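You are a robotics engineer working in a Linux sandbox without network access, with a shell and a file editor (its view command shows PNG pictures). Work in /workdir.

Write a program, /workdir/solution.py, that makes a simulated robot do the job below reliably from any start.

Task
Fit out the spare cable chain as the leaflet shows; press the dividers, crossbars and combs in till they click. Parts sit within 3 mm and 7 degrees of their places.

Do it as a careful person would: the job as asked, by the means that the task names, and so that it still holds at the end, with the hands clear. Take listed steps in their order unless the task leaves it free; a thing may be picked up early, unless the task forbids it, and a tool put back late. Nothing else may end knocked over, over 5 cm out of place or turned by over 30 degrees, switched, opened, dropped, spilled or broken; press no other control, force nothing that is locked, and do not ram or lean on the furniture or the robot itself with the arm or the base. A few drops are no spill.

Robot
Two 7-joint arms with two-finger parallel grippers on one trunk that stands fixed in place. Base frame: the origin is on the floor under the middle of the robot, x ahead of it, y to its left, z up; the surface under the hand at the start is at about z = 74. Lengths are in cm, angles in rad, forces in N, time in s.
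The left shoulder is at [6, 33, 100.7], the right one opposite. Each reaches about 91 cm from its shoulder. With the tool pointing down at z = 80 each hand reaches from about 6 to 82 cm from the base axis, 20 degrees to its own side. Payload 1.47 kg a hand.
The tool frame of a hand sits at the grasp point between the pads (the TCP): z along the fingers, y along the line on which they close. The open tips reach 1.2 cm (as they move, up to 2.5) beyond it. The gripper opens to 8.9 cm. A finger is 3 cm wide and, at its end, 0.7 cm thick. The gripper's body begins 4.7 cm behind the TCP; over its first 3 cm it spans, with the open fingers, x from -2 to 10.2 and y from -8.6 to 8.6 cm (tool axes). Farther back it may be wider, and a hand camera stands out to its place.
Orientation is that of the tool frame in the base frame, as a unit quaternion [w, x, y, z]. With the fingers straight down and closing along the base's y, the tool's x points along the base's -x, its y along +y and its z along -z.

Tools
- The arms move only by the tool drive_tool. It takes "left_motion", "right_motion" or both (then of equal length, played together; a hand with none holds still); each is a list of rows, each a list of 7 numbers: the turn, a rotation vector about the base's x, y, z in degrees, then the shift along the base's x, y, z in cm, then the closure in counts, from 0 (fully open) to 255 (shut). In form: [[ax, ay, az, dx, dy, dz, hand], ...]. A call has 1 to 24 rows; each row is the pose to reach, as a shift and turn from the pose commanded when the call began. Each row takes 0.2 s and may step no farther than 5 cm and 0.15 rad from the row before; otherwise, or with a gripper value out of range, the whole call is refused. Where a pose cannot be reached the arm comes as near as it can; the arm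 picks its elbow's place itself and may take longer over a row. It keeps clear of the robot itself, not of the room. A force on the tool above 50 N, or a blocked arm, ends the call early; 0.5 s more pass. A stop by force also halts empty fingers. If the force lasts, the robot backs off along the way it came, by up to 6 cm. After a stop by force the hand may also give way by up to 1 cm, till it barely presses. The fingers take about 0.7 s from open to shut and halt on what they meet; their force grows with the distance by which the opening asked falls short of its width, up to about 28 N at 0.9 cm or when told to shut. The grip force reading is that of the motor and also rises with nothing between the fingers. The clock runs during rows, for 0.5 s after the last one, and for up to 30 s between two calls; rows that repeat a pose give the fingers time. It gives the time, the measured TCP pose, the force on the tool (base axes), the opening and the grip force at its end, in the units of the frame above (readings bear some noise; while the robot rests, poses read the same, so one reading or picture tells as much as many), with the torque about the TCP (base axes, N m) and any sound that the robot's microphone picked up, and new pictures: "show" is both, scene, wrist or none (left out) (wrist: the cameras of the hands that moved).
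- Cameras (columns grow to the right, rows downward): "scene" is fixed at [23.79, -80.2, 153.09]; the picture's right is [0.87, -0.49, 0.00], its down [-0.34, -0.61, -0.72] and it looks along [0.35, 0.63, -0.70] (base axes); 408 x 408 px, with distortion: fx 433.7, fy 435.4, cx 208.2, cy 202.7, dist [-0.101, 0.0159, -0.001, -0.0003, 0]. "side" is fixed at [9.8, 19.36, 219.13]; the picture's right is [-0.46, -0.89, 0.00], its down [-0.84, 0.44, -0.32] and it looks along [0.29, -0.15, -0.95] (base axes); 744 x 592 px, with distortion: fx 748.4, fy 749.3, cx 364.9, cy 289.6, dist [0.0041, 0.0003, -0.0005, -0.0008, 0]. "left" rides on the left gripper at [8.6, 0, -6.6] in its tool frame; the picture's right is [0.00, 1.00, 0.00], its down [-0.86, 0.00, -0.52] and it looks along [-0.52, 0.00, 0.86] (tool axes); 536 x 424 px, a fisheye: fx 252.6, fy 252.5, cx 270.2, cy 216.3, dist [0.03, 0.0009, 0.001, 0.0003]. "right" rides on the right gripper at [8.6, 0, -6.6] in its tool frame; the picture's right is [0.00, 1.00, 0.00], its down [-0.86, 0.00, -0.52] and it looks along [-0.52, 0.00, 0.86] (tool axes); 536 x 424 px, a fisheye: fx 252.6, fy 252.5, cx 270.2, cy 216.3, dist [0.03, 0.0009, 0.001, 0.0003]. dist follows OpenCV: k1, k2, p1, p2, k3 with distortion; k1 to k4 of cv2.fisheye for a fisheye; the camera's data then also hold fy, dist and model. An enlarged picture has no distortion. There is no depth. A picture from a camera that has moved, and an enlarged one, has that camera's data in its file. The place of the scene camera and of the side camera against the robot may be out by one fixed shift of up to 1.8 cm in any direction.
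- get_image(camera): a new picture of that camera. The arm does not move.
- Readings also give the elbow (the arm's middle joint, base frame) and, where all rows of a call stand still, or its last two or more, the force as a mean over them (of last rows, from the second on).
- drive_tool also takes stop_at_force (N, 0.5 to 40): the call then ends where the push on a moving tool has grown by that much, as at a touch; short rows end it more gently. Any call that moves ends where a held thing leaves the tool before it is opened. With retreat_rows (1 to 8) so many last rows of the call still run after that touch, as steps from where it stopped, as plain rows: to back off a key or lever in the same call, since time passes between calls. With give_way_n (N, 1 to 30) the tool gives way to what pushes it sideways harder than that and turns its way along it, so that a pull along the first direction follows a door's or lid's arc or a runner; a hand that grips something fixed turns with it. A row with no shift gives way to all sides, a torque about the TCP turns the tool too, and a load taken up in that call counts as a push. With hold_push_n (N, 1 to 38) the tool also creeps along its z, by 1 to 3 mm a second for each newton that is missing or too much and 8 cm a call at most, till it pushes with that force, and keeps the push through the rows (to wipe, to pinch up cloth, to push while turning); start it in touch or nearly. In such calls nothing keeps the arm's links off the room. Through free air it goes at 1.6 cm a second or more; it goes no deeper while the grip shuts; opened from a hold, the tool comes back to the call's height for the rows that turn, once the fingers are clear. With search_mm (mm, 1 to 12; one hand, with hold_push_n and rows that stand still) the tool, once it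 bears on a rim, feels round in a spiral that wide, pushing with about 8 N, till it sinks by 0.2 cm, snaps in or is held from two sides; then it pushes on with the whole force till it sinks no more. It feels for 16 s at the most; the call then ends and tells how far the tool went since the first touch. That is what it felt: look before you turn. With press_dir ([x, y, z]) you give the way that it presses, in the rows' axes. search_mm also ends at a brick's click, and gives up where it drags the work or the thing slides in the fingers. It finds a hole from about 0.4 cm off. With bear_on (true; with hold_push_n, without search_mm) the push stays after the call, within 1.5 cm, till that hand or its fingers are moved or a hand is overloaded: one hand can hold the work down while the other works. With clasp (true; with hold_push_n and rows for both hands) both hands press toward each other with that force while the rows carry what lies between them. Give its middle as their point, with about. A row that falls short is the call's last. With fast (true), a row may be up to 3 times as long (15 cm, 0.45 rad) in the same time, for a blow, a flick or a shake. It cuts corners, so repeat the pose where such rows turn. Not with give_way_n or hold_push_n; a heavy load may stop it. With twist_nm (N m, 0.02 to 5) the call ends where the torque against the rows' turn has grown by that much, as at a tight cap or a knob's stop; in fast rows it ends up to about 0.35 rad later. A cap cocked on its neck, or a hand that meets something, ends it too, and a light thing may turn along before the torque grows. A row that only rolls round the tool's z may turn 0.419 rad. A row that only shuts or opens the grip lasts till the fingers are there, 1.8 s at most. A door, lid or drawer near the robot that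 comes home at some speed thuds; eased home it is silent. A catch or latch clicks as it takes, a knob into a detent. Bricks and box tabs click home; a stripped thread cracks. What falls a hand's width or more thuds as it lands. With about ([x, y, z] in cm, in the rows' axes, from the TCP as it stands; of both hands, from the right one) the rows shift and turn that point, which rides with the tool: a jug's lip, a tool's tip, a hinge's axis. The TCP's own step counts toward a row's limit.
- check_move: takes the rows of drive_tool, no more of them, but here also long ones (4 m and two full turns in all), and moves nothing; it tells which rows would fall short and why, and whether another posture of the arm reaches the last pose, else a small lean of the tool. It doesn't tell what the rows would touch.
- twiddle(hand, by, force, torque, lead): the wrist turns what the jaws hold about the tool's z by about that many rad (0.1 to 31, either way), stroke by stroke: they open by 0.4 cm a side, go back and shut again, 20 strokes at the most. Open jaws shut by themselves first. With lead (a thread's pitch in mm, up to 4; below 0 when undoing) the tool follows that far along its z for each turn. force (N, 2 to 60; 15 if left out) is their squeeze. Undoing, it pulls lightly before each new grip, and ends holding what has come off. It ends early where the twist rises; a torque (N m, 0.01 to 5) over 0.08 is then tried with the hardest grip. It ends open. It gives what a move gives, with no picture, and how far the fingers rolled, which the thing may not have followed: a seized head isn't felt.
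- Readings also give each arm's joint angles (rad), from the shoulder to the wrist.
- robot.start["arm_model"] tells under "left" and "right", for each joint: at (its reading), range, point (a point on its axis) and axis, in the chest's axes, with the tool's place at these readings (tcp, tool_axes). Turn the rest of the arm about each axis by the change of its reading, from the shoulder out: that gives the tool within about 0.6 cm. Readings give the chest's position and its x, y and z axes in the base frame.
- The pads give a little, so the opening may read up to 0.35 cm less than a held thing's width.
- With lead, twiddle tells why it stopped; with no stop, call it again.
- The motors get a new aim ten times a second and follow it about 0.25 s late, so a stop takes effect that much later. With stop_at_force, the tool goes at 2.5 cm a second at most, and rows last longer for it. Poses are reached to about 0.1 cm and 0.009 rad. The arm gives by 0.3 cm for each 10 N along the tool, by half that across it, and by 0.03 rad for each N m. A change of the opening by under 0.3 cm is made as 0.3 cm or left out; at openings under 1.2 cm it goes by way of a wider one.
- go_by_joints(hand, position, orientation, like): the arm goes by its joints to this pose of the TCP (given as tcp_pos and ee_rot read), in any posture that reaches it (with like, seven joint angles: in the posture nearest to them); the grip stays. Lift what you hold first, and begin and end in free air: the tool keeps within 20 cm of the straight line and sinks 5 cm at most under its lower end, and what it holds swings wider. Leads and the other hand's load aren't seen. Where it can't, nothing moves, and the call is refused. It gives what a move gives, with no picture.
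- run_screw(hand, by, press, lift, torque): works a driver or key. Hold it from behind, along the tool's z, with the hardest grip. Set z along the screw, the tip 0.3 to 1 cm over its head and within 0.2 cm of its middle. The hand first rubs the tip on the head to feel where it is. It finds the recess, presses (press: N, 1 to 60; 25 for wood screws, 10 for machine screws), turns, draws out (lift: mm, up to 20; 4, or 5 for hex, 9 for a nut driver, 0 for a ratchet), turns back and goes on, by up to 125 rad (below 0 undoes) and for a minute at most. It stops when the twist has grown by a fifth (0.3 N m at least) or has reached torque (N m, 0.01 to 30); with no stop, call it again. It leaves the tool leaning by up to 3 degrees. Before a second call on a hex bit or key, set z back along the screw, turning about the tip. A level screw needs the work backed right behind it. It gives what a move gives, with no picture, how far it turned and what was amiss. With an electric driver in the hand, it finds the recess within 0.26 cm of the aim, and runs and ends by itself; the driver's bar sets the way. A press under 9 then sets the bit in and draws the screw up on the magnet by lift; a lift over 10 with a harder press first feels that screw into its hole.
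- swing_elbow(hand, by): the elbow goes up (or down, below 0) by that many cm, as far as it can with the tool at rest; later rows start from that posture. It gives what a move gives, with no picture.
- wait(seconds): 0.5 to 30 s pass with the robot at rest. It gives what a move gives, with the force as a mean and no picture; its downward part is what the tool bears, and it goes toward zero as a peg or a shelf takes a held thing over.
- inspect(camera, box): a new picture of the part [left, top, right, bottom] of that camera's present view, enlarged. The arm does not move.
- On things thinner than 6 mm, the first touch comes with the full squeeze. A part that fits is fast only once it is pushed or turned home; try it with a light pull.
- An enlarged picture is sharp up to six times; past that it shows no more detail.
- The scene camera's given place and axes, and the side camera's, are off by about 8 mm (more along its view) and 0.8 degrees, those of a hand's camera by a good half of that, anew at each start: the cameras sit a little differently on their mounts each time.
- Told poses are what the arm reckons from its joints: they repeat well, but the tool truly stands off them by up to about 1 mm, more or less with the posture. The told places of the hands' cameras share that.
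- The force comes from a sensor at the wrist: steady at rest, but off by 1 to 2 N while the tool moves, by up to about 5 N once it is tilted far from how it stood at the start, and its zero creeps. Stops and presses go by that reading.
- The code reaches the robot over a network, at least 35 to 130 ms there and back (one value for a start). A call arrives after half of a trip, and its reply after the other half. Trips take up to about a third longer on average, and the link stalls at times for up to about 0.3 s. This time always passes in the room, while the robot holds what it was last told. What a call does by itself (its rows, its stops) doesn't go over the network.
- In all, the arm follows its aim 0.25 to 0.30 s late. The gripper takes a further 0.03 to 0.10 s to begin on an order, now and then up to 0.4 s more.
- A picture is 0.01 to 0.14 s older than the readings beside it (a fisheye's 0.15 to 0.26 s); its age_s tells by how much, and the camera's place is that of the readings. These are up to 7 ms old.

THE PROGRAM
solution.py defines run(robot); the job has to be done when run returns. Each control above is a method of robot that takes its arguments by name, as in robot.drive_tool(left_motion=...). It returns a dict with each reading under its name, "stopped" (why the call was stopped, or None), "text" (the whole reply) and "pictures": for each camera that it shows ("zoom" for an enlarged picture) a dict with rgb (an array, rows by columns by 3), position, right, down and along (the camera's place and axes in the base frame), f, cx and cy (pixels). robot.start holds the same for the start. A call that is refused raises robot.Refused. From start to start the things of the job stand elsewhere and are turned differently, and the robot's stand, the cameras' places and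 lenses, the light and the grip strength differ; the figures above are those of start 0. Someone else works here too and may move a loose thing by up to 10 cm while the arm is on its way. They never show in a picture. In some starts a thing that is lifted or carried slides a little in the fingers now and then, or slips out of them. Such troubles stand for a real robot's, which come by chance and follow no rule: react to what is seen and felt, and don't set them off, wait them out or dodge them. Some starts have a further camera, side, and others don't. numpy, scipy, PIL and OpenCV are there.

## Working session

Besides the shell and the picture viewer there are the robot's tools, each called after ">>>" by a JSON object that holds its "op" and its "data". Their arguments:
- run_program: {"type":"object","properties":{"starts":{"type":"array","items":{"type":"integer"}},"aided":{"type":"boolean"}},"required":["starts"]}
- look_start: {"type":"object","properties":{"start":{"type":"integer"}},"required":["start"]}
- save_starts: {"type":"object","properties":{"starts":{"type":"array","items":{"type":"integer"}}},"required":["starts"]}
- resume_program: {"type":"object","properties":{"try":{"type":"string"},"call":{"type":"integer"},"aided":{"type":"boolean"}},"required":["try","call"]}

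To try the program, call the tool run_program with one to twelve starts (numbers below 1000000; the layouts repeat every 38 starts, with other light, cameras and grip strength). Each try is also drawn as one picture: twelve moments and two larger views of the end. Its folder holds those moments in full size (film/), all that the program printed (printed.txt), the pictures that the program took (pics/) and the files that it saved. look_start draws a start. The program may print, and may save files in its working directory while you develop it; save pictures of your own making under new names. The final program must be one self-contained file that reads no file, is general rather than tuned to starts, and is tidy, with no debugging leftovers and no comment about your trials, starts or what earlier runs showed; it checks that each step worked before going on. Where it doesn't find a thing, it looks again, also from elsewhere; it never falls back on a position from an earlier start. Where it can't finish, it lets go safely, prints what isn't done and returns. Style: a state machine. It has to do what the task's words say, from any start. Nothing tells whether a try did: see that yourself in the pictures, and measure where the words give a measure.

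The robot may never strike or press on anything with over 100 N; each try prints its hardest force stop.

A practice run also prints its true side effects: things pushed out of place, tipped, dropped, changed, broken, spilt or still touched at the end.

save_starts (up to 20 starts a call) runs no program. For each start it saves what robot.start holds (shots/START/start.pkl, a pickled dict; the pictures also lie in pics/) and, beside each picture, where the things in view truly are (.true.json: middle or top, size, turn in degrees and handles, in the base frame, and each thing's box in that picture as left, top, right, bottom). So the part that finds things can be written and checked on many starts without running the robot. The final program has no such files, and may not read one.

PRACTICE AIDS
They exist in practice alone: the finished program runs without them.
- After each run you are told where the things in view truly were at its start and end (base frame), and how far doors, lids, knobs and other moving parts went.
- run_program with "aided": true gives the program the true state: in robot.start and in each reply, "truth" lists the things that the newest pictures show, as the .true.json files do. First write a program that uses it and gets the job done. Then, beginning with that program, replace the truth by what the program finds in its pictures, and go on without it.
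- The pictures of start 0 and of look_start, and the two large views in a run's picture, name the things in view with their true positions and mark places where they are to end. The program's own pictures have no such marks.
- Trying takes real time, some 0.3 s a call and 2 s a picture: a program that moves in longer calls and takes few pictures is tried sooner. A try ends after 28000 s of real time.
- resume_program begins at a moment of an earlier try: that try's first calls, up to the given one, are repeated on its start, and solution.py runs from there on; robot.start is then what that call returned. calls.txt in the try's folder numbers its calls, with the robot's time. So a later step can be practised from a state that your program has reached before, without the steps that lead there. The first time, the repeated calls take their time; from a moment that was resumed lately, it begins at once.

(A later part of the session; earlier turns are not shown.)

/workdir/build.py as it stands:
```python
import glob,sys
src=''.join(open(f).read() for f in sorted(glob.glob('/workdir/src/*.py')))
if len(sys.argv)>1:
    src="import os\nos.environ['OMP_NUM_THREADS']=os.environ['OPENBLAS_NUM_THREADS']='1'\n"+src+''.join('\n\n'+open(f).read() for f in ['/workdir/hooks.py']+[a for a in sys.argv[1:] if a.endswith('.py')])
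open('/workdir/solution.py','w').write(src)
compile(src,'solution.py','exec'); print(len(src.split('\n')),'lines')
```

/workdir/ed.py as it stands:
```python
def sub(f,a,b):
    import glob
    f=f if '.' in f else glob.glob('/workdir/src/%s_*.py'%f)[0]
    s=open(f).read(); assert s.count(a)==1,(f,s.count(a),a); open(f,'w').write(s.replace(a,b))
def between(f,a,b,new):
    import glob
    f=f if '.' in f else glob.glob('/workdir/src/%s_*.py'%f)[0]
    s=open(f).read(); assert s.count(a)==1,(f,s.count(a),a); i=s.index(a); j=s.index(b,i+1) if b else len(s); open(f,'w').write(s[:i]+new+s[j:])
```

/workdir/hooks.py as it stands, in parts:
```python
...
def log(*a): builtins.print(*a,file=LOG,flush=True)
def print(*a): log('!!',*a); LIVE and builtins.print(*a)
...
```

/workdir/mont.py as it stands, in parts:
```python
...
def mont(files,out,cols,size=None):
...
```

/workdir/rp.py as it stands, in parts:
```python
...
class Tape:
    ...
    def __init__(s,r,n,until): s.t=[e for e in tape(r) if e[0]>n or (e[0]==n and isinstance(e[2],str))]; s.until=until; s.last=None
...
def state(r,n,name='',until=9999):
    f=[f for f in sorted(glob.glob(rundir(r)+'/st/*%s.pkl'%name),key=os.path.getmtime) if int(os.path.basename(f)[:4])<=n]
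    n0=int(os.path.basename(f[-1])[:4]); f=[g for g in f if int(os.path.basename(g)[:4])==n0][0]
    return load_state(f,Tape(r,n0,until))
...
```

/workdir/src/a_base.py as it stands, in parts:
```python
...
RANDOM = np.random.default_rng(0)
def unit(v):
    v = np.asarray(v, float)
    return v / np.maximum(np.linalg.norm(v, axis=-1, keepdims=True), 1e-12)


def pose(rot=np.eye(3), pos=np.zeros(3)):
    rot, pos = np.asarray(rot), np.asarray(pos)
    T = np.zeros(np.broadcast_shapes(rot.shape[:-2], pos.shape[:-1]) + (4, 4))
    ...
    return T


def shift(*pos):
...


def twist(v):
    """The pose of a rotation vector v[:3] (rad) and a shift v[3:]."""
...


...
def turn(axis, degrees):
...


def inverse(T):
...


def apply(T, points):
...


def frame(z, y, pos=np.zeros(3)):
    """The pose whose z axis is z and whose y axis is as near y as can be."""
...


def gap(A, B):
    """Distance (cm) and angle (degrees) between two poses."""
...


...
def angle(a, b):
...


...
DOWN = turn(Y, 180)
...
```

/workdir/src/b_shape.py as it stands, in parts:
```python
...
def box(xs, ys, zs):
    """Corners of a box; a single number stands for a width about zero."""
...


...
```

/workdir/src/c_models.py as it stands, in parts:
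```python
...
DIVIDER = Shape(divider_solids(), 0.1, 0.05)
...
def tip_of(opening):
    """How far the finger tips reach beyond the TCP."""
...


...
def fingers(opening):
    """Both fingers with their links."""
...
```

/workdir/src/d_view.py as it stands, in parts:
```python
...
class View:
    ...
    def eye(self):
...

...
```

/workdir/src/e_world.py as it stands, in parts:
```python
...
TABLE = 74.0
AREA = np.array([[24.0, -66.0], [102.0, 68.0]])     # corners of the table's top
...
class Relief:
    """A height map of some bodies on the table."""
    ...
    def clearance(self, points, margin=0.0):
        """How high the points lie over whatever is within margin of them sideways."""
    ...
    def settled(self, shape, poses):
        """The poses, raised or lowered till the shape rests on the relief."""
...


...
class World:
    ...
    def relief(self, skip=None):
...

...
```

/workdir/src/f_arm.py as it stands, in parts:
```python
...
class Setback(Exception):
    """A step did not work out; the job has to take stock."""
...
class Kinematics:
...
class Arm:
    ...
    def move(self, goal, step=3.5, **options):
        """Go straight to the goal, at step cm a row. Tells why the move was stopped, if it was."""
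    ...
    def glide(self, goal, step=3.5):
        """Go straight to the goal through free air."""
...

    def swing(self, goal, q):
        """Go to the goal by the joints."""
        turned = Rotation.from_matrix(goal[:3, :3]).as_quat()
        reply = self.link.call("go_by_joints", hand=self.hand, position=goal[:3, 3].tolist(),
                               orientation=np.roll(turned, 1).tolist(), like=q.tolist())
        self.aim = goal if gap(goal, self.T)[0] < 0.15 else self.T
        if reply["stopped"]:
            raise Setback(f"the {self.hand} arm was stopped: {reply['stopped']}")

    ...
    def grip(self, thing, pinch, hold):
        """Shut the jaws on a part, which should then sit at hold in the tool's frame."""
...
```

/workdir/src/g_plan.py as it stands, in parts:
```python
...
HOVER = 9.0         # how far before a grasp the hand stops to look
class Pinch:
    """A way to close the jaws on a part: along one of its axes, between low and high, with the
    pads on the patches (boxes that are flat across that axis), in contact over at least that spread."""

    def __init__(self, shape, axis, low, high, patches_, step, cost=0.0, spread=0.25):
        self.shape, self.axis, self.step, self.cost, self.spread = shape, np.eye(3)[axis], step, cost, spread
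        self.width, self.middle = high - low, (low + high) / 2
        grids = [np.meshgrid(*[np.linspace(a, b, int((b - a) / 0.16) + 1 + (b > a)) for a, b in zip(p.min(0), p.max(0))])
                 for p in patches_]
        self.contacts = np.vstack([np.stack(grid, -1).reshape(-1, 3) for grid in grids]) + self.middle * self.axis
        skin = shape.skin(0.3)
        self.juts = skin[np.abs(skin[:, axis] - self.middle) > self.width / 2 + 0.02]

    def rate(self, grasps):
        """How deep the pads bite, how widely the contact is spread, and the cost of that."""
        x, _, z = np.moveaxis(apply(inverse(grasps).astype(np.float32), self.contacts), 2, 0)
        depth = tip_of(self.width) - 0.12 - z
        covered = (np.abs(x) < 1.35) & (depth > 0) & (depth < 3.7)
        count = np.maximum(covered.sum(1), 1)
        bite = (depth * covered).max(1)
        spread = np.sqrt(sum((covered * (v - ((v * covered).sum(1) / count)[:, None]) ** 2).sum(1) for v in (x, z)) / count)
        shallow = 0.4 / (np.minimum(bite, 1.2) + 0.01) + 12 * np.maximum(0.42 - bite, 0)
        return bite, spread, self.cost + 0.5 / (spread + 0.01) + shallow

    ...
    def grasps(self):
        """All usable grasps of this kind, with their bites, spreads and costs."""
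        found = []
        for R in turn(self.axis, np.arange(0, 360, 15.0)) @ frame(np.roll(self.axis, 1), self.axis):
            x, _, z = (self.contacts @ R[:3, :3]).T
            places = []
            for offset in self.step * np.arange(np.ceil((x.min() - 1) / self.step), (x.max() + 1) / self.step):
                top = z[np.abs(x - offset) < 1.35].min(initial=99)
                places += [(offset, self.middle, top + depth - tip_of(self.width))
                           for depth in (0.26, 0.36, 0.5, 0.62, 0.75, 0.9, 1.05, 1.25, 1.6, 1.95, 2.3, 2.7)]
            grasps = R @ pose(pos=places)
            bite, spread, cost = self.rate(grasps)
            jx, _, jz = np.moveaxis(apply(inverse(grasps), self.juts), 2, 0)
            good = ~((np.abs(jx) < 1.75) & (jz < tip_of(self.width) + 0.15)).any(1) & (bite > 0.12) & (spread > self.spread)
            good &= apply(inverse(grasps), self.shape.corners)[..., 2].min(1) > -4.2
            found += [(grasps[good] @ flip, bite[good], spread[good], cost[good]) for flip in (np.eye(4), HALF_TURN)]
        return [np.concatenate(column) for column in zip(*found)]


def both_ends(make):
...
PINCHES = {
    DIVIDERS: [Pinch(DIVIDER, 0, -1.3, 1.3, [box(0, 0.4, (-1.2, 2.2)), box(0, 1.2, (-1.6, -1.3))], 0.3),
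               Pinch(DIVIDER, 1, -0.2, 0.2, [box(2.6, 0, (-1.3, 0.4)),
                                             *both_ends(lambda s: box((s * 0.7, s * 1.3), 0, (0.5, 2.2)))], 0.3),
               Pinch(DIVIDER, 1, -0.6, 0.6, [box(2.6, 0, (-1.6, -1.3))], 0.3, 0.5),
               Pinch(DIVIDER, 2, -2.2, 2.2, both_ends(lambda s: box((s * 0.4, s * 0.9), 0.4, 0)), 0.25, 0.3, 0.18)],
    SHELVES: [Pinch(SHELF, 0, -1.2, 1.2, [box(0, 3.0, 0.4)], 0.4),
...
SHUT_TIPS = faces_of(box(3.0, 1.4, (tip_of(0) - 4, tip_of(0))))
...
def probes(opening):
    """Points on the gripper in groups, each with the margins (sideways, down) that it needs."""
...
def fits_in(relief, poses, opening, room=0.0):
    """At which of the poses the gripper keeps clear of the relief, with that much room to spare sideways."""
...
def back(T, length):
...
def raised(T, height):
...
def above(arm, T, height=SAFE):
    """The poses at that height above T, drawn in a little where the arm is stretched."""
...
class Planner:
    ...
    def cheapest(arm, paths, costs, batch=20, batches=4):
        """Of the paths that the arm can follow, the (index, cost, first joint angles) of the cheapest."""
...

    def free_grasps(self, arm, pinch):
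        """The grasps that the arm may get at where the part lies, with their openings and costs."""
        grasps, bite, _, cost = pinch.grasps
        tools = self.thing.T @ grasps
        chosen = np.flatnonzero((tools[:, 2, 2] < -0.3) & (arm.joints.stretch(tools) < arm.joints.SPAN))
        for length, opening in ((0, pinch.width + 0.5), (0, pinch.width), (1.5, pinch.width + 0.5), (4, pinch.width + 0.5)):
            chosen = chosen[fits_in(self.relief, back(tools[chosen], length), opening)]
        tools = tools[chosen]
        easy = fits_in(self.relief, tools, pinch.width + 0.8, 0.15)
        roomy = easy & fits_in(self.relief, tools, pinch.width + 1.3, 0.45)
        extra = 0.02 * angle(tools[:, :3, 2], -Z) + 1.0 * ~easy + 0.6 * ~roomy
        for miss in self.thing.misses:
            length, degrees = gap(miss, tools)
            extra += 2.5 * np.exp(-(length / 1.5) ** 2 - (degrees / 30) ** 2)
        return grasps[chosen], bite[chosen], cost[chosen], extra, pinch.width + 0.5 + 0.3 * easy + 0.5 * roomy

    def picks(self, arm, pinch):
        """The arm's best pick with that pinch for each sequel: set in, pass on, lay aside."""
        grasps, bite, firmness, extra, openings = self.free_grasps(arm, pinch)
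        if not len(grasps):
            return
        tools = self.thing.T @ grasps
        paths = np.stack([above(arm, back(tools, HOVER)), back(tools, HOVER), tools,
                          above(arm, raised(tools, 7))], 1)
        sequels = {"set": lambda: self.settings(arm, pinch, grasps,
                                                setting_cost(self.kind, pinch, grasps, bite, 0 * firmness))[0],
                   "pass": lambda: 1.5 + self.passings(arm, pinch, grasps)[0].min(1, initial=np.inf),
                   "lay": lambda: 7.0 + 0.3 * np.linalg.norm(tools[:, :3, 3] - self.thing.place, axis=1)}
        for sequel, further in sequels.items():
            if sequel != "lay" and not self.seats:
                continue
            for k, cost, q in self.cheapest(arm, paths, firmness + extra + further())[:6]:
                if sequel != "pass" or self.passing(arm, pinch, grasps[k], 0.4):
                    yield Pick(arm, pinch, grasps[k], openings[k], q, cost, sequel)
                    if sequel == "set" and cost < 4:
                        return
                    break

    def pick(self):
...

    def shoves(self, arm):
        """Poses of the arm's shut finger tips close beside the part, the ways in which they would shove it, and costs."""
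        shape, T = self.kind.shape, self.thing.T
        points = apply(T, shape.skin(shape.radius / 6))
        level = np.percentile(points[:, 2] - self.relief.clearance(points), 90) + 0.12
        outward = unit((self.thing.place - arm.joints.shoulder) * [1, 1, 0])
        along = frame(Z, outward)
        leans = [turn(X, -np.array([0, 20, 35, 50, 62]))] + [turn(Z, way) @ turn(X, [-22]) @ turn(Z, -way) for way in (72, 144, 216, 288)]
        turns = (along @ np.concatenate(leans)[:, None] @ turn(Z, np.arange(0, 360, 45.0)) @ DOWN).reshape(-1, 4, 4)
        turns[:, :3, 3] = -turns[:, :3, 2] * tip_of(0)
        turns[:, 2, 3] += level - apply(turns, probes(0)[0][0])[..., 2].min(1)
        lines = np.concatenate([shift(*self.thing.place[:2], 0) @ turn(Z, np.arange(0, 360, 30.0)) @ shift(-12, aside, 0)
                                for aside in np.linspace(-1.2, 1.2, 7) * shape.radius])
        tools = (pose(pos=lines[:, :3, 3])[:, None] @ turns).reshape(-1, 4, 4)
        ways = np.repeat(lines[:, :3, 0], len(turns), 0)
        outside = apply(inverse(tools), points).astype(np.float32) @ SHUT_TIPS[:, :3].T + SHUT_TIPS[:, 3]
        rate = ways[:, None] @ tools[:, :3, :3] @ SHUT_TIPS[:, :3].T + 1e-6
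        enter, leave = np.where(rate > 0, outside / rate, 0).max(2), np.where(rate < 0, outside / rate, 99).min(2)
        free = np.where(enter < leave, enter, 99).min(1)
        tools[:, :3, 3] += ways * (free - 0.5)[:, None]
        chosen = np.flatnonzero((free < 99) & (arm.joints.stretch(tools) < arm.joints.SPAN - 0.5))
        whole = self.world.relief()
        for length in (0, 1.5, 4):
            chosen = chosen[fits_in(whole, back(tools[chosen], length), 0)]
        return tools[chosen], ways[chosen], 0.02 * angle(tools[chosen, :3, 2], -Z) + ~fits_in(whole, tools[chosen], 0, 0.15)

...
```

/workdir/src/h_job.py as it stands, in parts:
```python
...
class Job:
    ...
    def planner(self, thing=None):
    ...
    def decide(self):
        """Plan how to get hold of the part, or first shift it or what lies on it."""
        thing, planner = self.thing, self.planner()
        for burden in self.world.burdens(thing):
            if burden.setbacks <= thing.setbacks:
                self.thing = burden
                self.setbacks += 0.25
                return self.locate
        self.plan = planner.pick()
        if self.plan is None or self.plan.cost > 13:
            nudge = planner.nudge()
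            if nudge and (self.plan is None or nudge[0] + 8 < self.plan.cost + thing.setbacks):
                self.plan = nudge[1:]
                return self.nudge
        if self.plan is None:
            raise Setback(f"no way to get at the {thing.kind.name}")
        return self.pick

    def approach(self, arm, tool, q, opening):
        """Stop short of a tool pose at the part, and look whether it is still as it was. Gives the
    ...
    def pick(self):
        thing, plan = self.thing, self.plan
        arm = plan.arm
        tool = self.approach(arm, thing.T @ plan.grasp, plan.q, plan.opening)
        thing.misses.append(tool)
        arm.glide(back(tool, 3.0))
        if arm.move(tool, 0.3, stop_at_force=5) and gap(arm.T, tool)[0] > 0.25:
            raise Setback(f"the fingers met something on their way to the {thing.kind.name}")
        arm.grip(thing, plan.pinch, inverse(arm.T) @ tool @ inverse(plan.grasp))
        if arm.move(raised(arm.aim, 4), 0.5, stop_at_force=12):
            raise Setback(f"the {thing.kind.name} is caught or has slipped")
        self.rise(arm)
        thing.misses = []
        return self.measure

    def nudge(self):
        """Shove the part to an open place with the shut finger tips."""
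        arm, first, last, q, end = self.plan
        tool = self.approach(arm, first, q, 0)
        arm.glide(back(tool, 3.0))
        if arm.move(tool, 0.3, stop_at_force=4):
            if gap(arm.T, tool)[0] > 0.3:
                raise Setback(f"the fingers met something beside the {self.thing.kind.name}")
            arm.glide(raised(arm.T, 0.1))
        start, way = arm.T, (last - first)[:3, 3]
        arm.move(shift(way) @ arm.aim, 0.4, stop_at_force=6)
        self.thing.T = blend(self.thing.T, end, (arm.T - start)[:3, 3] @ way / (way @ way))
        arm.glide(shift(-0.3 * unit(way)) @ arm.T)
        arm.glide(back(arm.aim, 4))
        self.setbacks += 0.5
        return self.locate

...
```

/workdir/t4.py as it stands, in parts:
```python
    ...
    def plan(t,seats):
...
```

```bash
cd /workdir && cp -r src old/src_ctx6 && cat > e5.py <<'EOF'
from ed import *
between('g','    def __init__(self, shape, axis, low, high','        self.width, self.middle','''    def __init__(self, shape, axis, low, high, patches_, step, cost=0.0, spread=0.25, turning=15.0, ledge=0.15):
        self.shape, self.axis, self.cost, self.spread = shape, np.eye(3)[axis], cost, spread
        self.step, self.turning, self.ledge = step, turning, ledge
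''')
sub('g','''with the
    pads on the patches (boxes that are flat across that axis), in contact over at least that spread."""''','''with the
    pads on the patches (boxes that are flat across that axis), in contact over at least that spread.
    Its grasps are step (cm) and turning (degrees) apart, and end at least ledge short of what juts out."""''')
sub('g','''12 * np.maximum(0.42 - bite, 0)
        return bite, spread, self.cost + 0.5 / (spread + 0.01) + shallow''','''8 * np.maximum(0.42 - bite, 0)
        return bite, spread, self.cost + 0.55 / (spread + 0.08) + shallow''')
sub('g','np.arange(0, 360, 15.0)) @ frame(np.roll','np.arange(0, 360, self.turning)) @ frame(np.roll')
sub('g','(0.26, 0.36, 0.5,','(0.28, 0.36, 0.5,')
sub('g','tip_of(self.width) + 0.15)).any(1)','tip_of(self.width) + self.ledge)).any(1)')
sub('g','box(0, 1.2, (-1.6, -1.3))], 0.3),','box(0, 1.2, (-1.6, -1.3))], 0.3, 0, 0.08, 7.5),')
sub('g','''0.25, 0.3, 0.18)],''','''0.25, 0.3, 0.18),
               Pinch(DIVIDER, 2, -2.2, -1.3, both_ends(lambda s: box(2.0, (s * 0.2, s * 0.6), 0)), 0.25, 3.0, ledge=0.02)],''')
between('g','    def free_grasps(','    def picks(','''    def missed(self, tools):
        """The cost of trying tool poses again that are like those which have failed."""
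        gaps = [gap(miss, tools) for miss in self.thing.misses]
        return sum(2.5 * np.exp(-(length / 1.5) ** 2 - (degrees / 30) ** 2) for length, degrees in gaps)

    def free_grasps(self, arm, pinch):
        """The grasps that the arm may get at where the part lies, with their openings and costs."""
        grasps, bite, _, cost = pinch.grasps
        tools = self.thing.T @ grasps
        chosen = np.flatnonzero((tools[:, 2, 2] < -0.3) & (arm.joints.stretch(tools) < arm.joints.SPAN))
        way_in = ((0, pinch.width + 0.5), (0, pinch.width), (1.5, pinch.width + 0.5), (4, pinch.width + 0.5))
        for length, opening in way_in:
            chosen = chosen[fits_in(self.relief, back(tools[chosen], length), opening, -0.15)]
        tools = tools[chosen]
        free = np.all([fits_in(self.relief, back(tools, length), opening) for length, opening in way_in], axis=0)
        easy = free & fits_in(self.relief, tools, pinch.width + 0.8, 0.15)
        roomy = easy & fits_in(self.relief, tools, pinch.width + 1.3, 0.45)
        extra = 0.02 * angle(tools[:, :3, 2], -Z) + 4.0 * ~free + 1.0 * ~easy + 0.6 * ~roomy + self.missed(tools)
        return grasps[chosen], bite[chosen], cost[chosen], extra, pinch.width + 0.5 + 0.3 * easy + 0.5 * roomy

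''')
between('g','    def shoves(',None,'''    def shoves(self, arm, count=30000):
        """Poses of the arm's shut finger tips close to the part, ways in which they would shove it, and costs."""
        shape, T, whole = self.kind.shape, self.thing.T, self.world.relief()
        x, y, _ = self.thing.place - arm.joints.shoulder
        reaching = RANDOM.random(count) < 0.5
        heading = np.degrees(np.arctan2(y, x)) + RANDOM.normal(0, np.where(reaching, 15, 360))
        lean = RANDOM.uniform(0, np.where(reaching, 55, 35))
        spots = RANDOM.normal(RANDOM.choice(apply(T, shape.skin(0.5)), count), [1, 1, 0])
        tools = pose(pos=spots) @ turn(Z, heading) @ turn(Y, -lean) @ turn(Z, RANDOM.uniform(0, 360, count)) @ DOWN
        tools = back(tools, tip_of(0))
        tools = tools[arm.joints.stretch(tools) < arm.joints.SPAN]
        tips = fingers(0).skin(0.5)
        tips = apply(tools, tips[tips[:, 2] > tip_of(0) - 2]).astype(np.float32)
        lift = 0.06 - whole.clearance(tips, 0.15).min(1)
        tools[:, 2, 3] += lift
        ways = turn(Z, RANDOM.integers(0, 24, len(tools)) * 15.0)[:, :3, 0]
        ahead = tips + (0.9 * ways + (lift[:, None] + 0.2) * Z)[:, None].astype(np.float32)
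        meets = Relief([(shape, T)], TABLE - 9).clearance(ahead).min(1) < 0
        chosen = np.flatnonzero(meets & (arm.joints.stretch(tools) < arm.joints.SPAN - 0.5))
        for length in (0, 1.5, 4):
            chosen = chosen[fits_in(whole, back(tools[chosen], length), 0)]
        _, group, sizes = np.unique(ways[chosen], False, True, True, axis=0)
        chosen = chosen[np.argsort(RANDOM.random(len(chosen)) * sizes[group.ravel()])[:1000]]
        tools = tools[chosen]
        cramped = ~fits_in(whole, tools, 0, 0.15)
        return tools, ways[chosen], 0.02 * angle(tools[:, :3, 2], -Z) + cramped + self.missed(tools)

    def shoved(self, tools, ways, step=0.25):
        """Slide the part in thought. Yields, for several lengths, the shoves that get so far and its poses then."""
        shape = self.kind.shape
        skin = shape.skin(shape.radius / 8)
        start = apply(self.thing.T, skin)
        sunk, inertia = np.minimum(self.relief.clearance(start), 0), start[:, :2].var(0).sum()
        alive, T = np.arange(len(tools)), np.tile(self.thing.T, (len(tools), 1, 1))
        for length in np.arange(step, 12.1, step):
            if not len(alive):
                return
            tips, rows = pose(pos=ways[alive] * length) @ tools[alive], np.arange(len(alive))
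            normals = tips[:, :3, :3] @ SHUT_TIPS[:, :3].T
            level = np.linalg.norm(normals[:, :2], axis=1) + 1e-6
            for again in (False, True):
                points = apply(T, skin)
                depths = -(apply(inverse(raised(tips, 0.15)), points) @ SHUT_TIPS[:, :3].T + SHUT_TIPS[:, 3]) / level[:, None]
                point = depths.min(2).argmax(1)
                face = depths[rows, point].argmin(1)
                depth, normal = depths[rows, point, face], unit(normals[rows, :, face] * [1, 1, 0])
                if not again:
                    good = np.where(depth > 0, level[rows, face] > 0.6, length < 1.3)
                middle = apply(T, shape.middle[None])[:, 0]
                force, lever = normal + 0.6 * ways[alive], points[rows, point] - middle
                spin = np.cross(lever, force) * Z / inertia
                size = np.maximum(depth, 0) / np.maximum(((force + np.cross(spin, lever)) * normal).sum(1), 0.3)
                T = pose(pos=middle) @ twist(np.c_[spin, force] * size[:, None]) @ pose(pos=-middle) @ T
            climb = np.maximum(sunk - self.relief.clearance(apply(T, skin)), 0).max(1)
            T[:, 2, 3] += climb
            good &= climb < 0.25
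            if length % 1 == 0:
                good[good] = fits_in(self.relief, tips[good], 0)
            alive, T = alive[good], T[good]
            if length in (2, 3, 4, 6, 8, 10, 12):
                yield length, alive, T

    def ease(self, ends):
        """The cost of picking the part up, were it slid to these poses. Where there would still be no
        way, it tells how far the part is out of reach, how crowded it is and how little has changed."""
        shape, start = self.kind.shape, self.thing.T
        lowest = apply(start, shape.corners)[:, 2].min()
        ends = self.relief.settled(shape, ends)
        points = apply(ends, shape.skin(1.0))
        far = np.min([np.linalg.norm(ends[:, :3, 3] - arm.joints.shoulder, axis=1) for arm in self.arms], 0)
        change = np.linalg.norm(points - apply(start, shape.skin(1.0)), axis=2).mean(1)
        best = (25 + np.maximum(far - 70, 0) - self.relief.clearance(points, 2.4).clip(None, 0).mean(1)
                - np.minimum(change, 2.5))
        for pinch in PINCHES[self.kind]:
            grasps, bite, _, cost = pinch.grasps
            tools = start @ grasps
            chosen = np.flatnonzero((bite > 0.3) & (tools[:, 2, 2] < -0.4))
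            chosen = chosen[fits_in(Relief([], lowest), tools[chosen], pinch.width + 0.5)]
            chosen = chosen[np.argsort(cost[chosen])]
            rough = np.round(tools[chosen, :3].reshape(-1, 12) * np.tile([3, 3, 3, 0.6], 3))
            for k in chosen[np.sort(np.unique(rough, True, axis=0)[1])][:60]:
                tools = ends @ grasps[k]
                stretch = np.min([arm.joints.stretch(tools) for arm in self.arms], 0) - Kinematics.SPAN
                total = cost[k] + 0.02 * angle(tools[0, :3, 2], -Z) + np.maximum(stretch + 5, 0) + 99 * (stretch > -0.5)
                for opening, room, more in ((0.6, 0, 3.0), (1.3, 0.45, 0.0)):
                    better = total + more < best
                    better[better] = fits_in(self.relief, tools[better], pinch.width + opening, room)
                    best[better] = total[better] + more
        on_table = ((points[..., :2] > AREA[0] + 2) & (points[..., :2] < AREA[1] - 2)).all((1, 2))
        return best + 50 * ~on_table

    def nudge(self):
        """A way to shove the part to where it can be picked up: its cost, the arm, the tool's first and last
        pose, the joint angles above them and the part's last pose; or None."""
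        options = []
        for arm in self.arms:
            tools, ways, costs = self.shoves(arm)
            for length, alive, ends in self.shoved(tools, ways):
                options += [(arm, tools[k], shift(length * ways[k]) @ tools[k], end, costs[k] + 0.15 * length)
                            for k, end in zip(alive, ends)]
        if not options:
            return None
        arms, first, last, ends, costs = map(np.array, zip(*options))
        rough = np.round(np.c_[ends[:, :2, 3] / 0.8, 5 * ends[:, :2, :3].reshape(-1, 6)])
        _, some, group = np.unique(rough, True, True, axis=0)
        costs = costs + self.ease(ends[some])[group.ravel()] + 0.01 * gap(self.thing.T, ends)[1]
        found = []
        for arm in self.arms:
            paths = np.stack([above(arm, back(first, HOVER)), back(first, HOVER), first, last, back(last, 5)], 1)
            found += [(cost, arm, first[k], last[k], q, ends[k])
                      for k, cost, q in self.cheapest(arm, paths, np.where(arms == arm, costs, np.inf))[:1]]
        return min(found, key=lambda entry: entry[0], default=None)
''')
sub('h','nudge[0] + 8 <','nudge[0] + 11 <')
sub('h','''        arm.grip(thing, plan.pinch, inverse''','''        if plan.pinch.rate(plan.grasp[None])[0][0] < 0.45:
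            arm.touch_down(back(tool, -0.25), tip_of(plan.pinch.width) - tip_of(plan.opening) - 0.04)
        arm.grip(thing, plan.pinch, inverse''')
between('h','        tool = self.approach(arm, first, q, 0)','        start, way =','''        tool = self.approach(arm, first, q, 0)
        self.thing.misses.append(tool)
        arm.glide(back(tool, 3.0))
        if arm.move(back(tool, 0.2), 0.3, stop_at_force=4):
            raise Setback(f"the fingers met something beside the {self.thing.kind.name}")
        if not arm.touch_down(back(tool, -0.2), 0.1):
            arm.glide(tool)
''')
sub('f','''    def swing(self, goal, q):''','''    def touch_down(self, goal, spare):
        """Go gently towards the goal, and back by spare if the fingers meet something. Tells whether they did."""
        met = self.move(goal, 0.1, stop_at_force=3)
        if met and spare > 0.03:
            self.aim = self.T
            self.move(self.aim @ shift(0, 0, -spare))
        return bool(met)

    def swing(self, goal, q):''')
EOF
python e5.py && cat > t10.py <<'EOF'
exec(open('rp.py').read())
for r,n in [a.split(':') for a in sys.argv[1:]]:
    job=state(r,int(n),'decide'); t=job.thing; t.misses=[]; t.setbacks=0
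    log(r,n,t.kind.name,apply(inverse(job.world.chain),t.place),t.place,'tilt',angle(t.T[:3,2],Z))
    P=job.planner(); P.pick(); d=P.nudge()
    if d: t.T=P.relief.settled(t.shape,d[5][None])[0]; job.planner().pick()
EOF
grep -n "== decide" runs/022_start24/log.txt | head -20; grep "== decide" runs/022_start4/log.txt | tail -8
```

```text
69:== decide divider call 81 cpu 20 setbacks 0
102:== decide divider call 107 cpu 22 setbacks 0.5
126:== decide divider call 126 cpu 24 setbacks 1.0
150:== decide divider call 145 cpu 26 setbacks 1.5
175:== decide divider call 165 cpu 28 setbacks 2.0
198:== decide divider call 183 cpu 30 setbacks 2.5
222:== decide divider call 202 cpu 32 setbacks 3.0
246:== decide divider call 221 cpu 34 setbacks 3.5
269:== decide divider call 239 cpu 36 setbacks 4.0
297:== decide divider call 262 cpu 39 setbacks 4.5
327:== decide divider call 287 cpu 41 setbacks 5.0
350:== decide divider call 305 cpu 43 setbacks 5.5
442:== decide divider call 396 cpu 52 setbacks 7.0
465:== decide divider call 414 cpu 54 setbacks 7.5
489:== decide divider call 433 cpu 56 setbacks 8.0
569:== decide divider call 514 cpu 66 setbacks 9.5
644:== decide divider call 576 cpu 70 setbacks 0
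716:== decide divider call 635 cpu 73 setbacks 0
835:== decide divider call 749 cpu 81 setbacks 0
1063:== decide divider call 980 cpu 106 setbacks 4.5
== decide crossbar call 849 cpu 48 setbacks 8.0
== decide crossbar call 906 cpu 51 setbacks 9.0
== decide crossbar call 913 cpu 52 setbacks 10.0
== decide crossbar call 922 cpu 52 setbacks 11.0
== decide crossbar call 930 cpu 53 setbacks 12.0
== decide crossbar call 938 cpu 54 setbacks 13.0
== decide crossbar call 996 cpu 56 setbacks 14.0
== decide crossbar call 1005 cpu 57 setbacks 15.0
```

```bash
cd /workdir && grep "== decide" runs/022_start4/log.txt | tr '\n' ';' | sed 's/== decide//g; s/cpu [0-9]* setbacks//g'; echo; python t10.py 022_24:81 022_24:183 022_24:305 022_24:433 022_0:108 022_0:226 022_4:644 022_4:849 2>&1 | cut -c1-200
```

```text
 divider call 81  0; divider call 144  0; divider call 207  0; divider call 268  0; divider call 286  1; shelf call 367  0; shelf call 422  0; crossbar call 476  0; crossbar call 518  0; crossbar call 557  0; crossbar call 602  0; crossbar call 644  0; crossbar call 663  0.5; crossbar call 681  1.0; crossbar call 699  1.5; crossbar call 717  2.0; crossbar call 736  2.5; crossbar call 757  3.0; crossbar call 815  4.0; crossbar call 823  5.0; crossbar call 831  6.0; crossbar call 840  7.0; crossbar call 849  8.0; crossbar call 906  9.0; crossbar call 913  10.0; crossbar call 922  11.0; crossbar call 930  12.0; crossbar call 938  13.0; crossbar call 996  14.0; crossbar call 1005  15.0;
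022_24 81 divider [ -0.92 -13.03   1.55] [60.48 -2.99 75.55] tilt 89.6489337252915
    pick right lay pinch3 cost 9.7 gap 1.3 tilt 6 bite 0.50 (0.9s)
    nudge ('cost 2.0', 'right', array([-1. ,  1.7]), 'tilt 1', 'moves', array([-0.3,  1.2]), 'turn 9') (1.7s)
    pick right lay pinch3 cost 9.1 gap 1.3 tilt 6 bite 0.93 (0.5s)
022_24 183 divider [ -3.54 -16.37   1.2 ] [57.84 -6.33 75.17] tilt 110.13318233864297
    pick right pass pinch4 cost 11.7 gap 1.3 tilt 20 bite 0.24 (0.5s)
    nudge ('cost 28.2', 'right', array([ 1. , -1.7]), 'tilt 21', 'moves', array([ 0.4, -1.4]), 'turn 7') (1.0s)
    pick right pass pinch4 cost 11.7 gap 1.3 tilt 20 bite 0.24 (0.4s)
022_24 305 divider [ -3.61 -16.16   1.2 ] [57.8  -6.16 75.17] tilt 110.45203048658486
    pick right pass pinch4 cost 12.0 gap 1.3 tilt 20 bite 0.24 (0.4s)
    nudge ('cost 24.4', 'left', array([ 1.4, -1.4]), 'tilt 4', 'moves', array([ 0.2, -0.5]), 'turn 12') (0.9s)
    pick right pass pinch0 cost 4.3 gap 1.3 tilt 2 bite 0.78 (9.5s)
022_24 433 divider [ -3.56 -17.03   1.3 ] [57.85 -7.   75.27] tilt 107.12335388258381
    pick right pass pinch4 cost 11.8 gap 1.3 tilt 17 bite 0.24 (0.4s)
    nudge ('cost 28.6', 'right', array([ 1.4, -1.4]), 'tilt 16', 'moves', array([ 0.4, -0.9]), 'turn 2') (0.9s)
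    pick right lay pinch3 cost 11.0 gap 0.8 tilt 17 bite 0.38 (0.6s)
022_0 108 divider [ 2.13 -3.23  1.57] [63.58 -3.26 75.53] tilt 82.78786252648612
    pick None (0.0s)
    nudge ('cost 2.5', 'right', array([-0.5, -1.9]), 'tilt 1', 'moves', array([-0.2, -1.4]), 'turn 34') (1.7s)
    pick left lay pinch0 cost 9.9 gap 0.8 tilt 25 bite 0.78 (2.3s)
022_0 226 divider [ 1.7  -3.09  0.87] [63.16 -3.13 74.84] tilt 97.00645868980334
    pick right pass pinch0 cost 12.3 gap 0.5 tilt 7 bite 0.16 (0.6s)
    nudge ('cost 28.0', 'right', array([ 0.5, -1.9]), 'tilt 0', 'moves', array([ 0.2, -0.1]), 'turn 2') (0.9s)
    pick right lay pinch0 cost 13.4 gap 1.3 tilt 0 bite 0.24 (0.3s)
022_4 644 crossbar [30.88 25.63  0.68] [87.36 30.48 74.7 ] tilt 0.015952158409515006
    pick None (0.2s)
    nudge ('cost 4.0', 'left', array([-5.8,  1.6]), 'tilt 34', 'moves', array([-2.7,  0.8]), 'turn 37') (0.6s)
    pick left set pinch0 cost 4.3 gap 1.3 tilt 30 bite 1.13 (0.3s)
022_4 849 crossbar [32.23 27.04  0.66] [88.72 31.89 74.67] tilt 0.036158021974692166
    pick None (0.0s)
    nudge ('cost 39.4', 'left', array([-6. , 10.4]), 'tilt 37', 'moves', array([-4.9,  4.7]), 'turn 23') (0.5s)
    pick None (0.0s)
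```

```bash
cd /workdir && cat >> rp.py <<'EOF'
def topview(W,centre,r=14,extra=(),px=420):
    R=W.relief(); u,v=((np.array(centre[:2])-AREA[0])/R.CELL).astype(int); n=int(r/R.CELL)
    H=np.pad(R.heights,n,constant_values=73)[v:v+2*n,u:u+2*n]; im=cv2.applyColorMap(np.clip((H-73.5)*60,0,255).astype(np.uint8),cv2.COLORMAP_VIRIDIS); im=cv2.resize(im,(px,px),interpolation=cv2.INTER_NEAREST)
    for pts,col in extra:
        q=((pts[:,:2]-np.array(centre[:2])+r)*px/2/r).astype(np.int32); cv2.polylines(im,[cv2.convexHull(q)],True,col,1)
    return np.ascontiguousarray(im[::-1])
def nudgeview(job,d,r=14):
    t=job.thing; tp=probes(0)[0][0]
    return topview(job.world,t.place,r,[(apply(d[2],tp),(0,0,255)),(apply(d[3],tp),(0,128,255))]+[(apply(d[5],s),(255,255,255)) for s in t.shape.solids])
EOF
cat > t10.py <<'EOF'
exec(open('rp.py').read()); ims=[]
for r,n in [a.split(':') for a in sys.argv[1:]]:
    job=state(r,int(n),'decide'); t=job.thing; t.misses=[]; t.setbacks=0
    log(r,n,t.kind.name,apply(inverse(job.world.chain),t.place),t.place,'tilt',angle(t.T[:3,2],Z))
    P=job.planner(); P.pick(); d=P.nudge()
    if d: ims.append(nudgeview(job,d,t.shape.radius*2.5)); t.T=P.relief.settled(t.shape,d[5][None])[0]; job.planner().pick()
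mont(ims,'v/a.png',min(3,len(ims)))
EOF
python t10.py 022_24:183 022_0:108 022_0:226 022_4:644 022_4:717 022_4:849 >/dev/null
```

```text
(no output)
```

View /workdir/v/a.png

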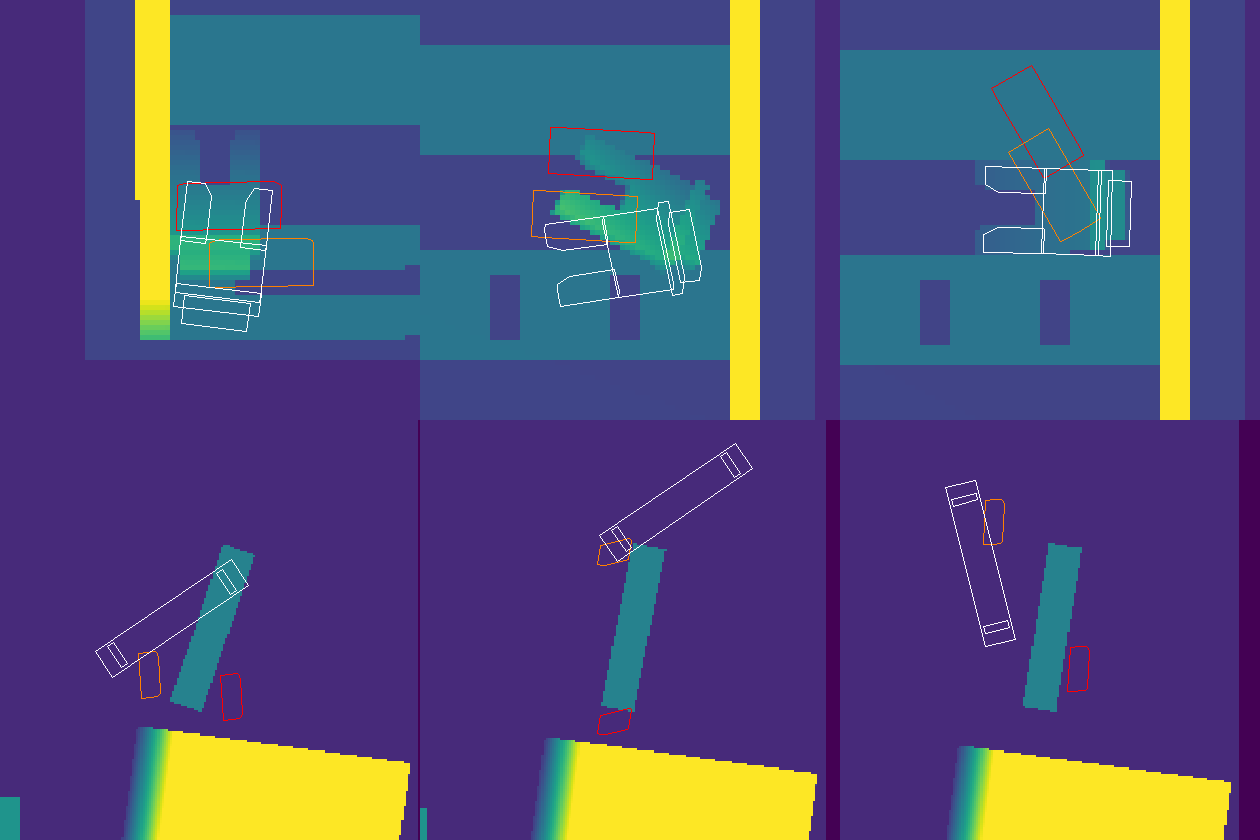

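```bash
cd /workdir && cat > t.py <<'EOF'
exec(open('rp.py').read())
job=state('022_4',849,'decide'); t=job.thing; t.misses=[]; P=job.planner(); arm=job.arms[0]
tools,ways,c=P.shoves(arm); hd=np.degrees(np.arctan2(ways[:,1],ways[:,0])).round()
print(dict(zip(*np.unique(hd.astype(int).tolist(),return_counts=True))).items().__repr__().replace('np.int64',''))
k=np.abs(hd)>140
tip=(tools@shift(0,0,tip_of(0)))[:,:3,3]
for i in np.flatnonzero(k)[:14]: print(hd[i],tip[i]-t.place,'lean %.0f'%angle(tools[i,:3,2],-Z),tools[i,:3,1],'st %.1f'%arm.joints.stretch(tools[i]))
for L,al,E in P.shoved(tools[k],ways[k]): print(L,len(al),len(al) and (E[:,0,3].min(),P.ease(E).min()))
print(t.T)
EOF
python t.py
```

```text
!! dict_items([((-150), (2)), ((-105), (4)), ((-90), (2)), ((-75), (6)), ((-60), (28)), ((-45), (44)), ((-30), (61)), ((-15), (65)), ((0), (64)), ((15), (47)), ((30), (28)), ((45), (24)), ((60), (5)), ((75), (2)), ((105), (2)), ((120), (1)), ((165), (1))])
!! 165.0 [2.39 3.17 1.18] lean 47 [0.73 0.01 0.69] st 63.0
!! -150.0 [2.45 1.17 1.02] lean 36 [ 0.77 -0.27  0.58] st 63.7
!! -150.0 [ 2.38 -4.31  1.35] lean 45 [0.42 0.9  0.1 ] st 62.2
!! 2.0 1 (np.float64(88.34543870913309), np.float64(40.81276653503991))
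!! 3.0 1 (np.float64(87.98386168170713), np.float64(39.831921330443365))
!! 4.0 1 (np.float64(87.76586499616083), np.float64(39.30561716481736))
!! 6.0 0 0
!! [[ 0.99  0.16  0.   88.72]
 [-0.16  0.99 -0.   31.89]
 [-0.    0.    1.   74.67]
 [ 0.    0.    0.    1.  ]]
```

```bash
cd /workdir && cat > e5.py <<'EOF'
from ed import *
between('g','        spots = RANDOM.normal(RANDOM.choice','        tips = fingers(0).skin(0.5)','''        roll = RANDOM.normal(90 * RANDOM.integers(0, 4, count), RANDOM.choice([2, 45], count))
        ways = turn(Z, RANDOM.integers(0, 24, count) * 15.0)[:, :3, 0]
        spots = RANDOM.normal(RANDOM.choice(apply(T, shape.skin(0.5)), count), [0.5, 0.5, 0])
        spots -= ways * RANDOM.uniform(0.8, 2.0 + lean / 30)[:, None]
        tools = back(pose(pos=spots) @ turn(Z, heading) @ turn(Y, -lean) @ turn(Z, roll) @ DOWN, tip_of(0))
        chosen = np.flatnonzero(arm.joints.stretch(tools) < arm.joints.SPAN)[:25000]
        tools, ways = tools[chosen], ways[chosen]
''')
sub('g','''        ways = turn(Z, RANDOM.integers(0, 24, len(tools)) * 15.0)[:, :3, 0]
''','')
sub('g','count=30000','count=150000')
sub('g','0.01 * gap(self.thing.T, ends)[1]','0.03 * gap(self.thing.T, ends)[1]')
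EOF
python e5.py; python t.py | tail -12;  python t10.py 022_24:183 022_0:108 022_0:226 022_4:644 022_4:717 022_4:849 | cut -c1-150
```

```text
!! 150.0 [ 2.28 -3.76  1.55] lean 52 [-0.65 -0.56 -0.52] st 61.2
!! 2.0 92 (np.float64(87.23625214148565), np.float64(38.82346065306544))
!! 3.0 83 (np.float64(86.26014718360474), np.float64(36.9179173715101))
!! 4.0 76 (np.float64(85.28779308581802), np.float64(35.95245132944679))
!! 6.0 62 (np.float64(83.31533479689818), np.float64(3.3538247143012603))
!! 8.0 38 (np.float64(81.73789746408318), np.float64(1.597469247759867))
!! 10.0 31 (np.float64(79.91675671080951), np.float64(1.280879146843738))
!! 12.0 25 (np.float64(78.11835262491078), np.float64(1.2726632442198107))
!! [[ 0.99  0.16  0.   88.72]
 [-0.16  0.99 -0.   31.89]
 [-0.    0.    1.   74.67]
 [ 0.    0.    0.    1.  ]]
022_24 183 divider [ -3.54 -16.37   1.2 ] [57.84 -6.33 75.17] tilt 110.13318233864297
    pick right pass pinch4 cost 11.7 gap 1.3 tilt 20 bite 0.24 (1.1s)
    nudge None (1.5s)
022_0 108 divider [ 2.13 -3.23  1.57] [63.58 -3.26 75.53] tilt 82.78786252648612
    pick None (0.0s)
    nudge ('cost 2.9', 'left', array([ 2.1, -2.1]), 'tilt 2', 'moves', array([ 0.4, -2.1]), 'turn 10') (2.6s)
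    pick left lay pinch0 cost 9.3 gap 1.3 tilt 29 bite 1.13 (2.6s)
022_0 226 divider [ 1.7  -3.09  0.87] [63.16 -3.13 74.84] tilt 97.00645868980334
    pick right pass pinch0 cost 12.3 gap 0.5 tilt 7 bite 0.16 (0.6s)
    nudge ('cost 28.2', 'right', array([0.5, 1.9]), 'tilt 0', 'moves', array([ 0.2, -0. ]), 'turn 0') (1.2s)
    pick right lay pinch0 cost 13.4 gap 1.3 tilt 0 bite 0.24 (0.5s)
022_4 644 crossbar [30.88 25.63  0.68] [87.36 30.48 74.7 ] tilt 0.015952158409515006
    pick None (0.2s)
    nudge ('cost 4.5', 'left', array([-5.2,  3. ]), 'tilt 38', 'moves', array([-3.3,  2.7]), 'turn 29') (1.6s)
    pick left set pinch0 cost 4.4 gap 1.3 tilt 30 bite 1.13 (0.3s)
022_4 717 crossbar [31.85 26.42  0.66] [88.33 31.26 74.67] tilt 0.024291323102569665
    pick None (0.0s)
    nudge ('cost 5.3', 'left', array([-12.,   0.]), 'tilt 51', 'moves', array([-11.1,   0.2]), 'turn 10') (1.5s)
    pick left set pinch0 cost 2.7 gap 1.3 tilt 15 bite 0.78 (0.3s)
022_4 849 crossbar [32.23 27.04  0.66] [88.72 31.89 74.67] tilt 0.036158021974692166
    pick None (0.0s)
    nudge ('cost 5.9', 'left', array([-6.9,  4. ]), 'tilt 45', 'moves', array([-3.6,  3.5]), 'turn 45') (1.5s)
    pick left set pinch0 cost 4.4 gap 1.3 tilt 30 bite 1.13 (0.3s)
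```

View /workdir/v/a.png

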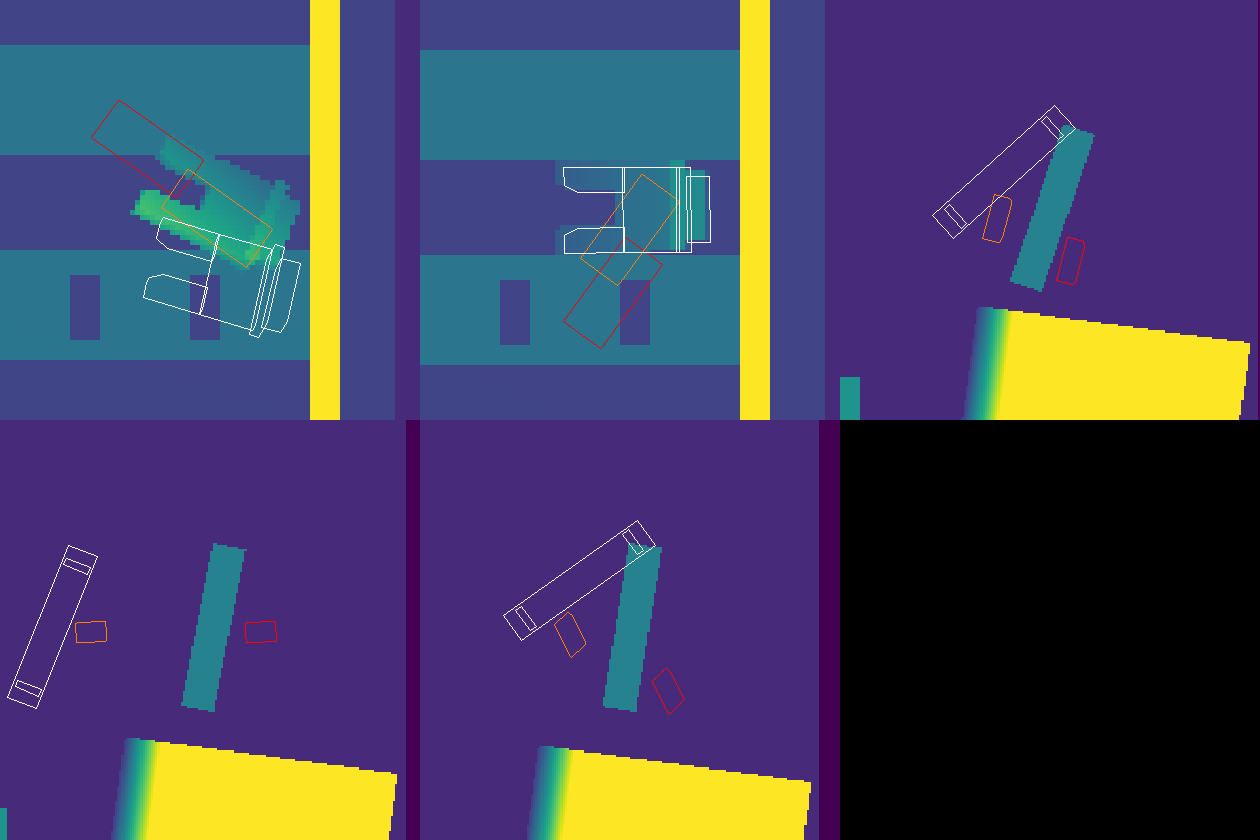

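```bash
cd /workdir && cat > rs.sh <<'EOF'
#!/bin/bash
# rs.sh RUN CALL STATE CAP : build a resume version
cat > x.py <<EOT
RESUME='/workdir/runs/$1/st/$(printf %04d $2)_$3.pkl'; CAP=$4
_ls=load_state
def load_state(p,r):
    j=_ls(p,r); j.setbacks=0
    for t in j.world.things: t.setbacks=0
    return j
$5
EOT
ls /workdir/runs/$1/st/$(printf %04d $2)_$3.pkl && python build.py x.py
EOF
chmod +x rs.sh; ./rs.sh 022_start24 183 decide 330
```

```text
/workdir/runs/022_start24/st/0183_decide.pkl
2435 lines
```

>>> {"op": "resume_program", "data": {"try": "022_start24", "call": 183, "aided": true}}

```text
start 24: the program ran to its end; ended at 428 s after 152 calls; force stops 0; side effects: chain divider1 is still touched; picture: runs/024_start24/film.png
truly, at the start (base frame, cm): chain shelf middle [61.1, -24.4, 76.1], turned -102.0 degrees; chain shelf middle [59.7, -30.8, 76.1], turned -102.0 degrees; chain divider middle [60.6, -3.0, 75.6], turned -162.0 degrees; chain divider middle [48.2, -0.5, 74.4], turned -121.0 degrees; chain divider middle [58.2, -6.7, 75.3], turned 179.0 degrees; chain divider middle [70.3, -15.3, 74.4], turned -150.0 degrees; chain crossbar middle [85.7, 42.8, 74.7], turned 17.0 degrees; chain crossbar middle [34.6, 38.5, 74.7], turned -36.0 degrees; chain crossbar middle [48.7, 36.0, 74.7], turned -81.0 degrees; chain crossbar middle [73.2, 32.4, 74.7], turned 25.0 degrees; chain crossbar middle [76.5, 47.4, 74.7], turned -2.0 degrees; tie comb middle [40.6, 12.8, 74.6], turned -140.0 degrees; tie comb middle [87.8, -25.7, 74.6], turned 154.0 degrees; divider holder middle [53.8, -26.2, 74.9], turned -102.0 degrees
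truly, at the end (base frame, cm): chain shelf middle [61.1, -24.4, 76.1], turned -102.0 degrees; chain shelf middle [59.7, -30.8, 76.1], turned -102.0 degrees; chain divider middle [59.7, 16.2, 76.8], turned -90.0 degrees; chain divider middle [51.9, 0.0, 92.0], turned 179.0 degrees; chain divider middle [63.3, 16.2, 76.8], turned -90.0 degrees; chain divider middle [70.3, -15.3, 74.4], turned -150.0 degrees; chain crossbar middle [85.7, 42.8, 74.7], turned 17.0 degrees; chain crossbar middle [34.6, 38.5, 74.7], turned -36.0 degrees; chain crossbar middle [48.7, 36.0, 74.7], turned -81.0 degrees; chain crossbar middle [73.2, 32.4, 74.7], turned 25.0 degrees; chain crossbar middle [76.5, 47.4, 74.7], turned -2.0 degrees; tie comb middle [40.6, 12.8, 74.6], turned -140.0 degrees; tie comb middle [87.8, -25.7, 74.6], turned 154.0 degrees; comb holder middle [76.0, 10.0, 74.8], turned -90.0 degrees; divider holder middle [53.8, -26.2, 74.9], turned -102.0 degrees; cable chain leaflet middle [95.4, 11.0, 87.3], turned -91.0 degrees
Not done: 2 x divider
Not done: 2 x shelf
Not done: 5 x crossbar
Not done: 2 x comb
```

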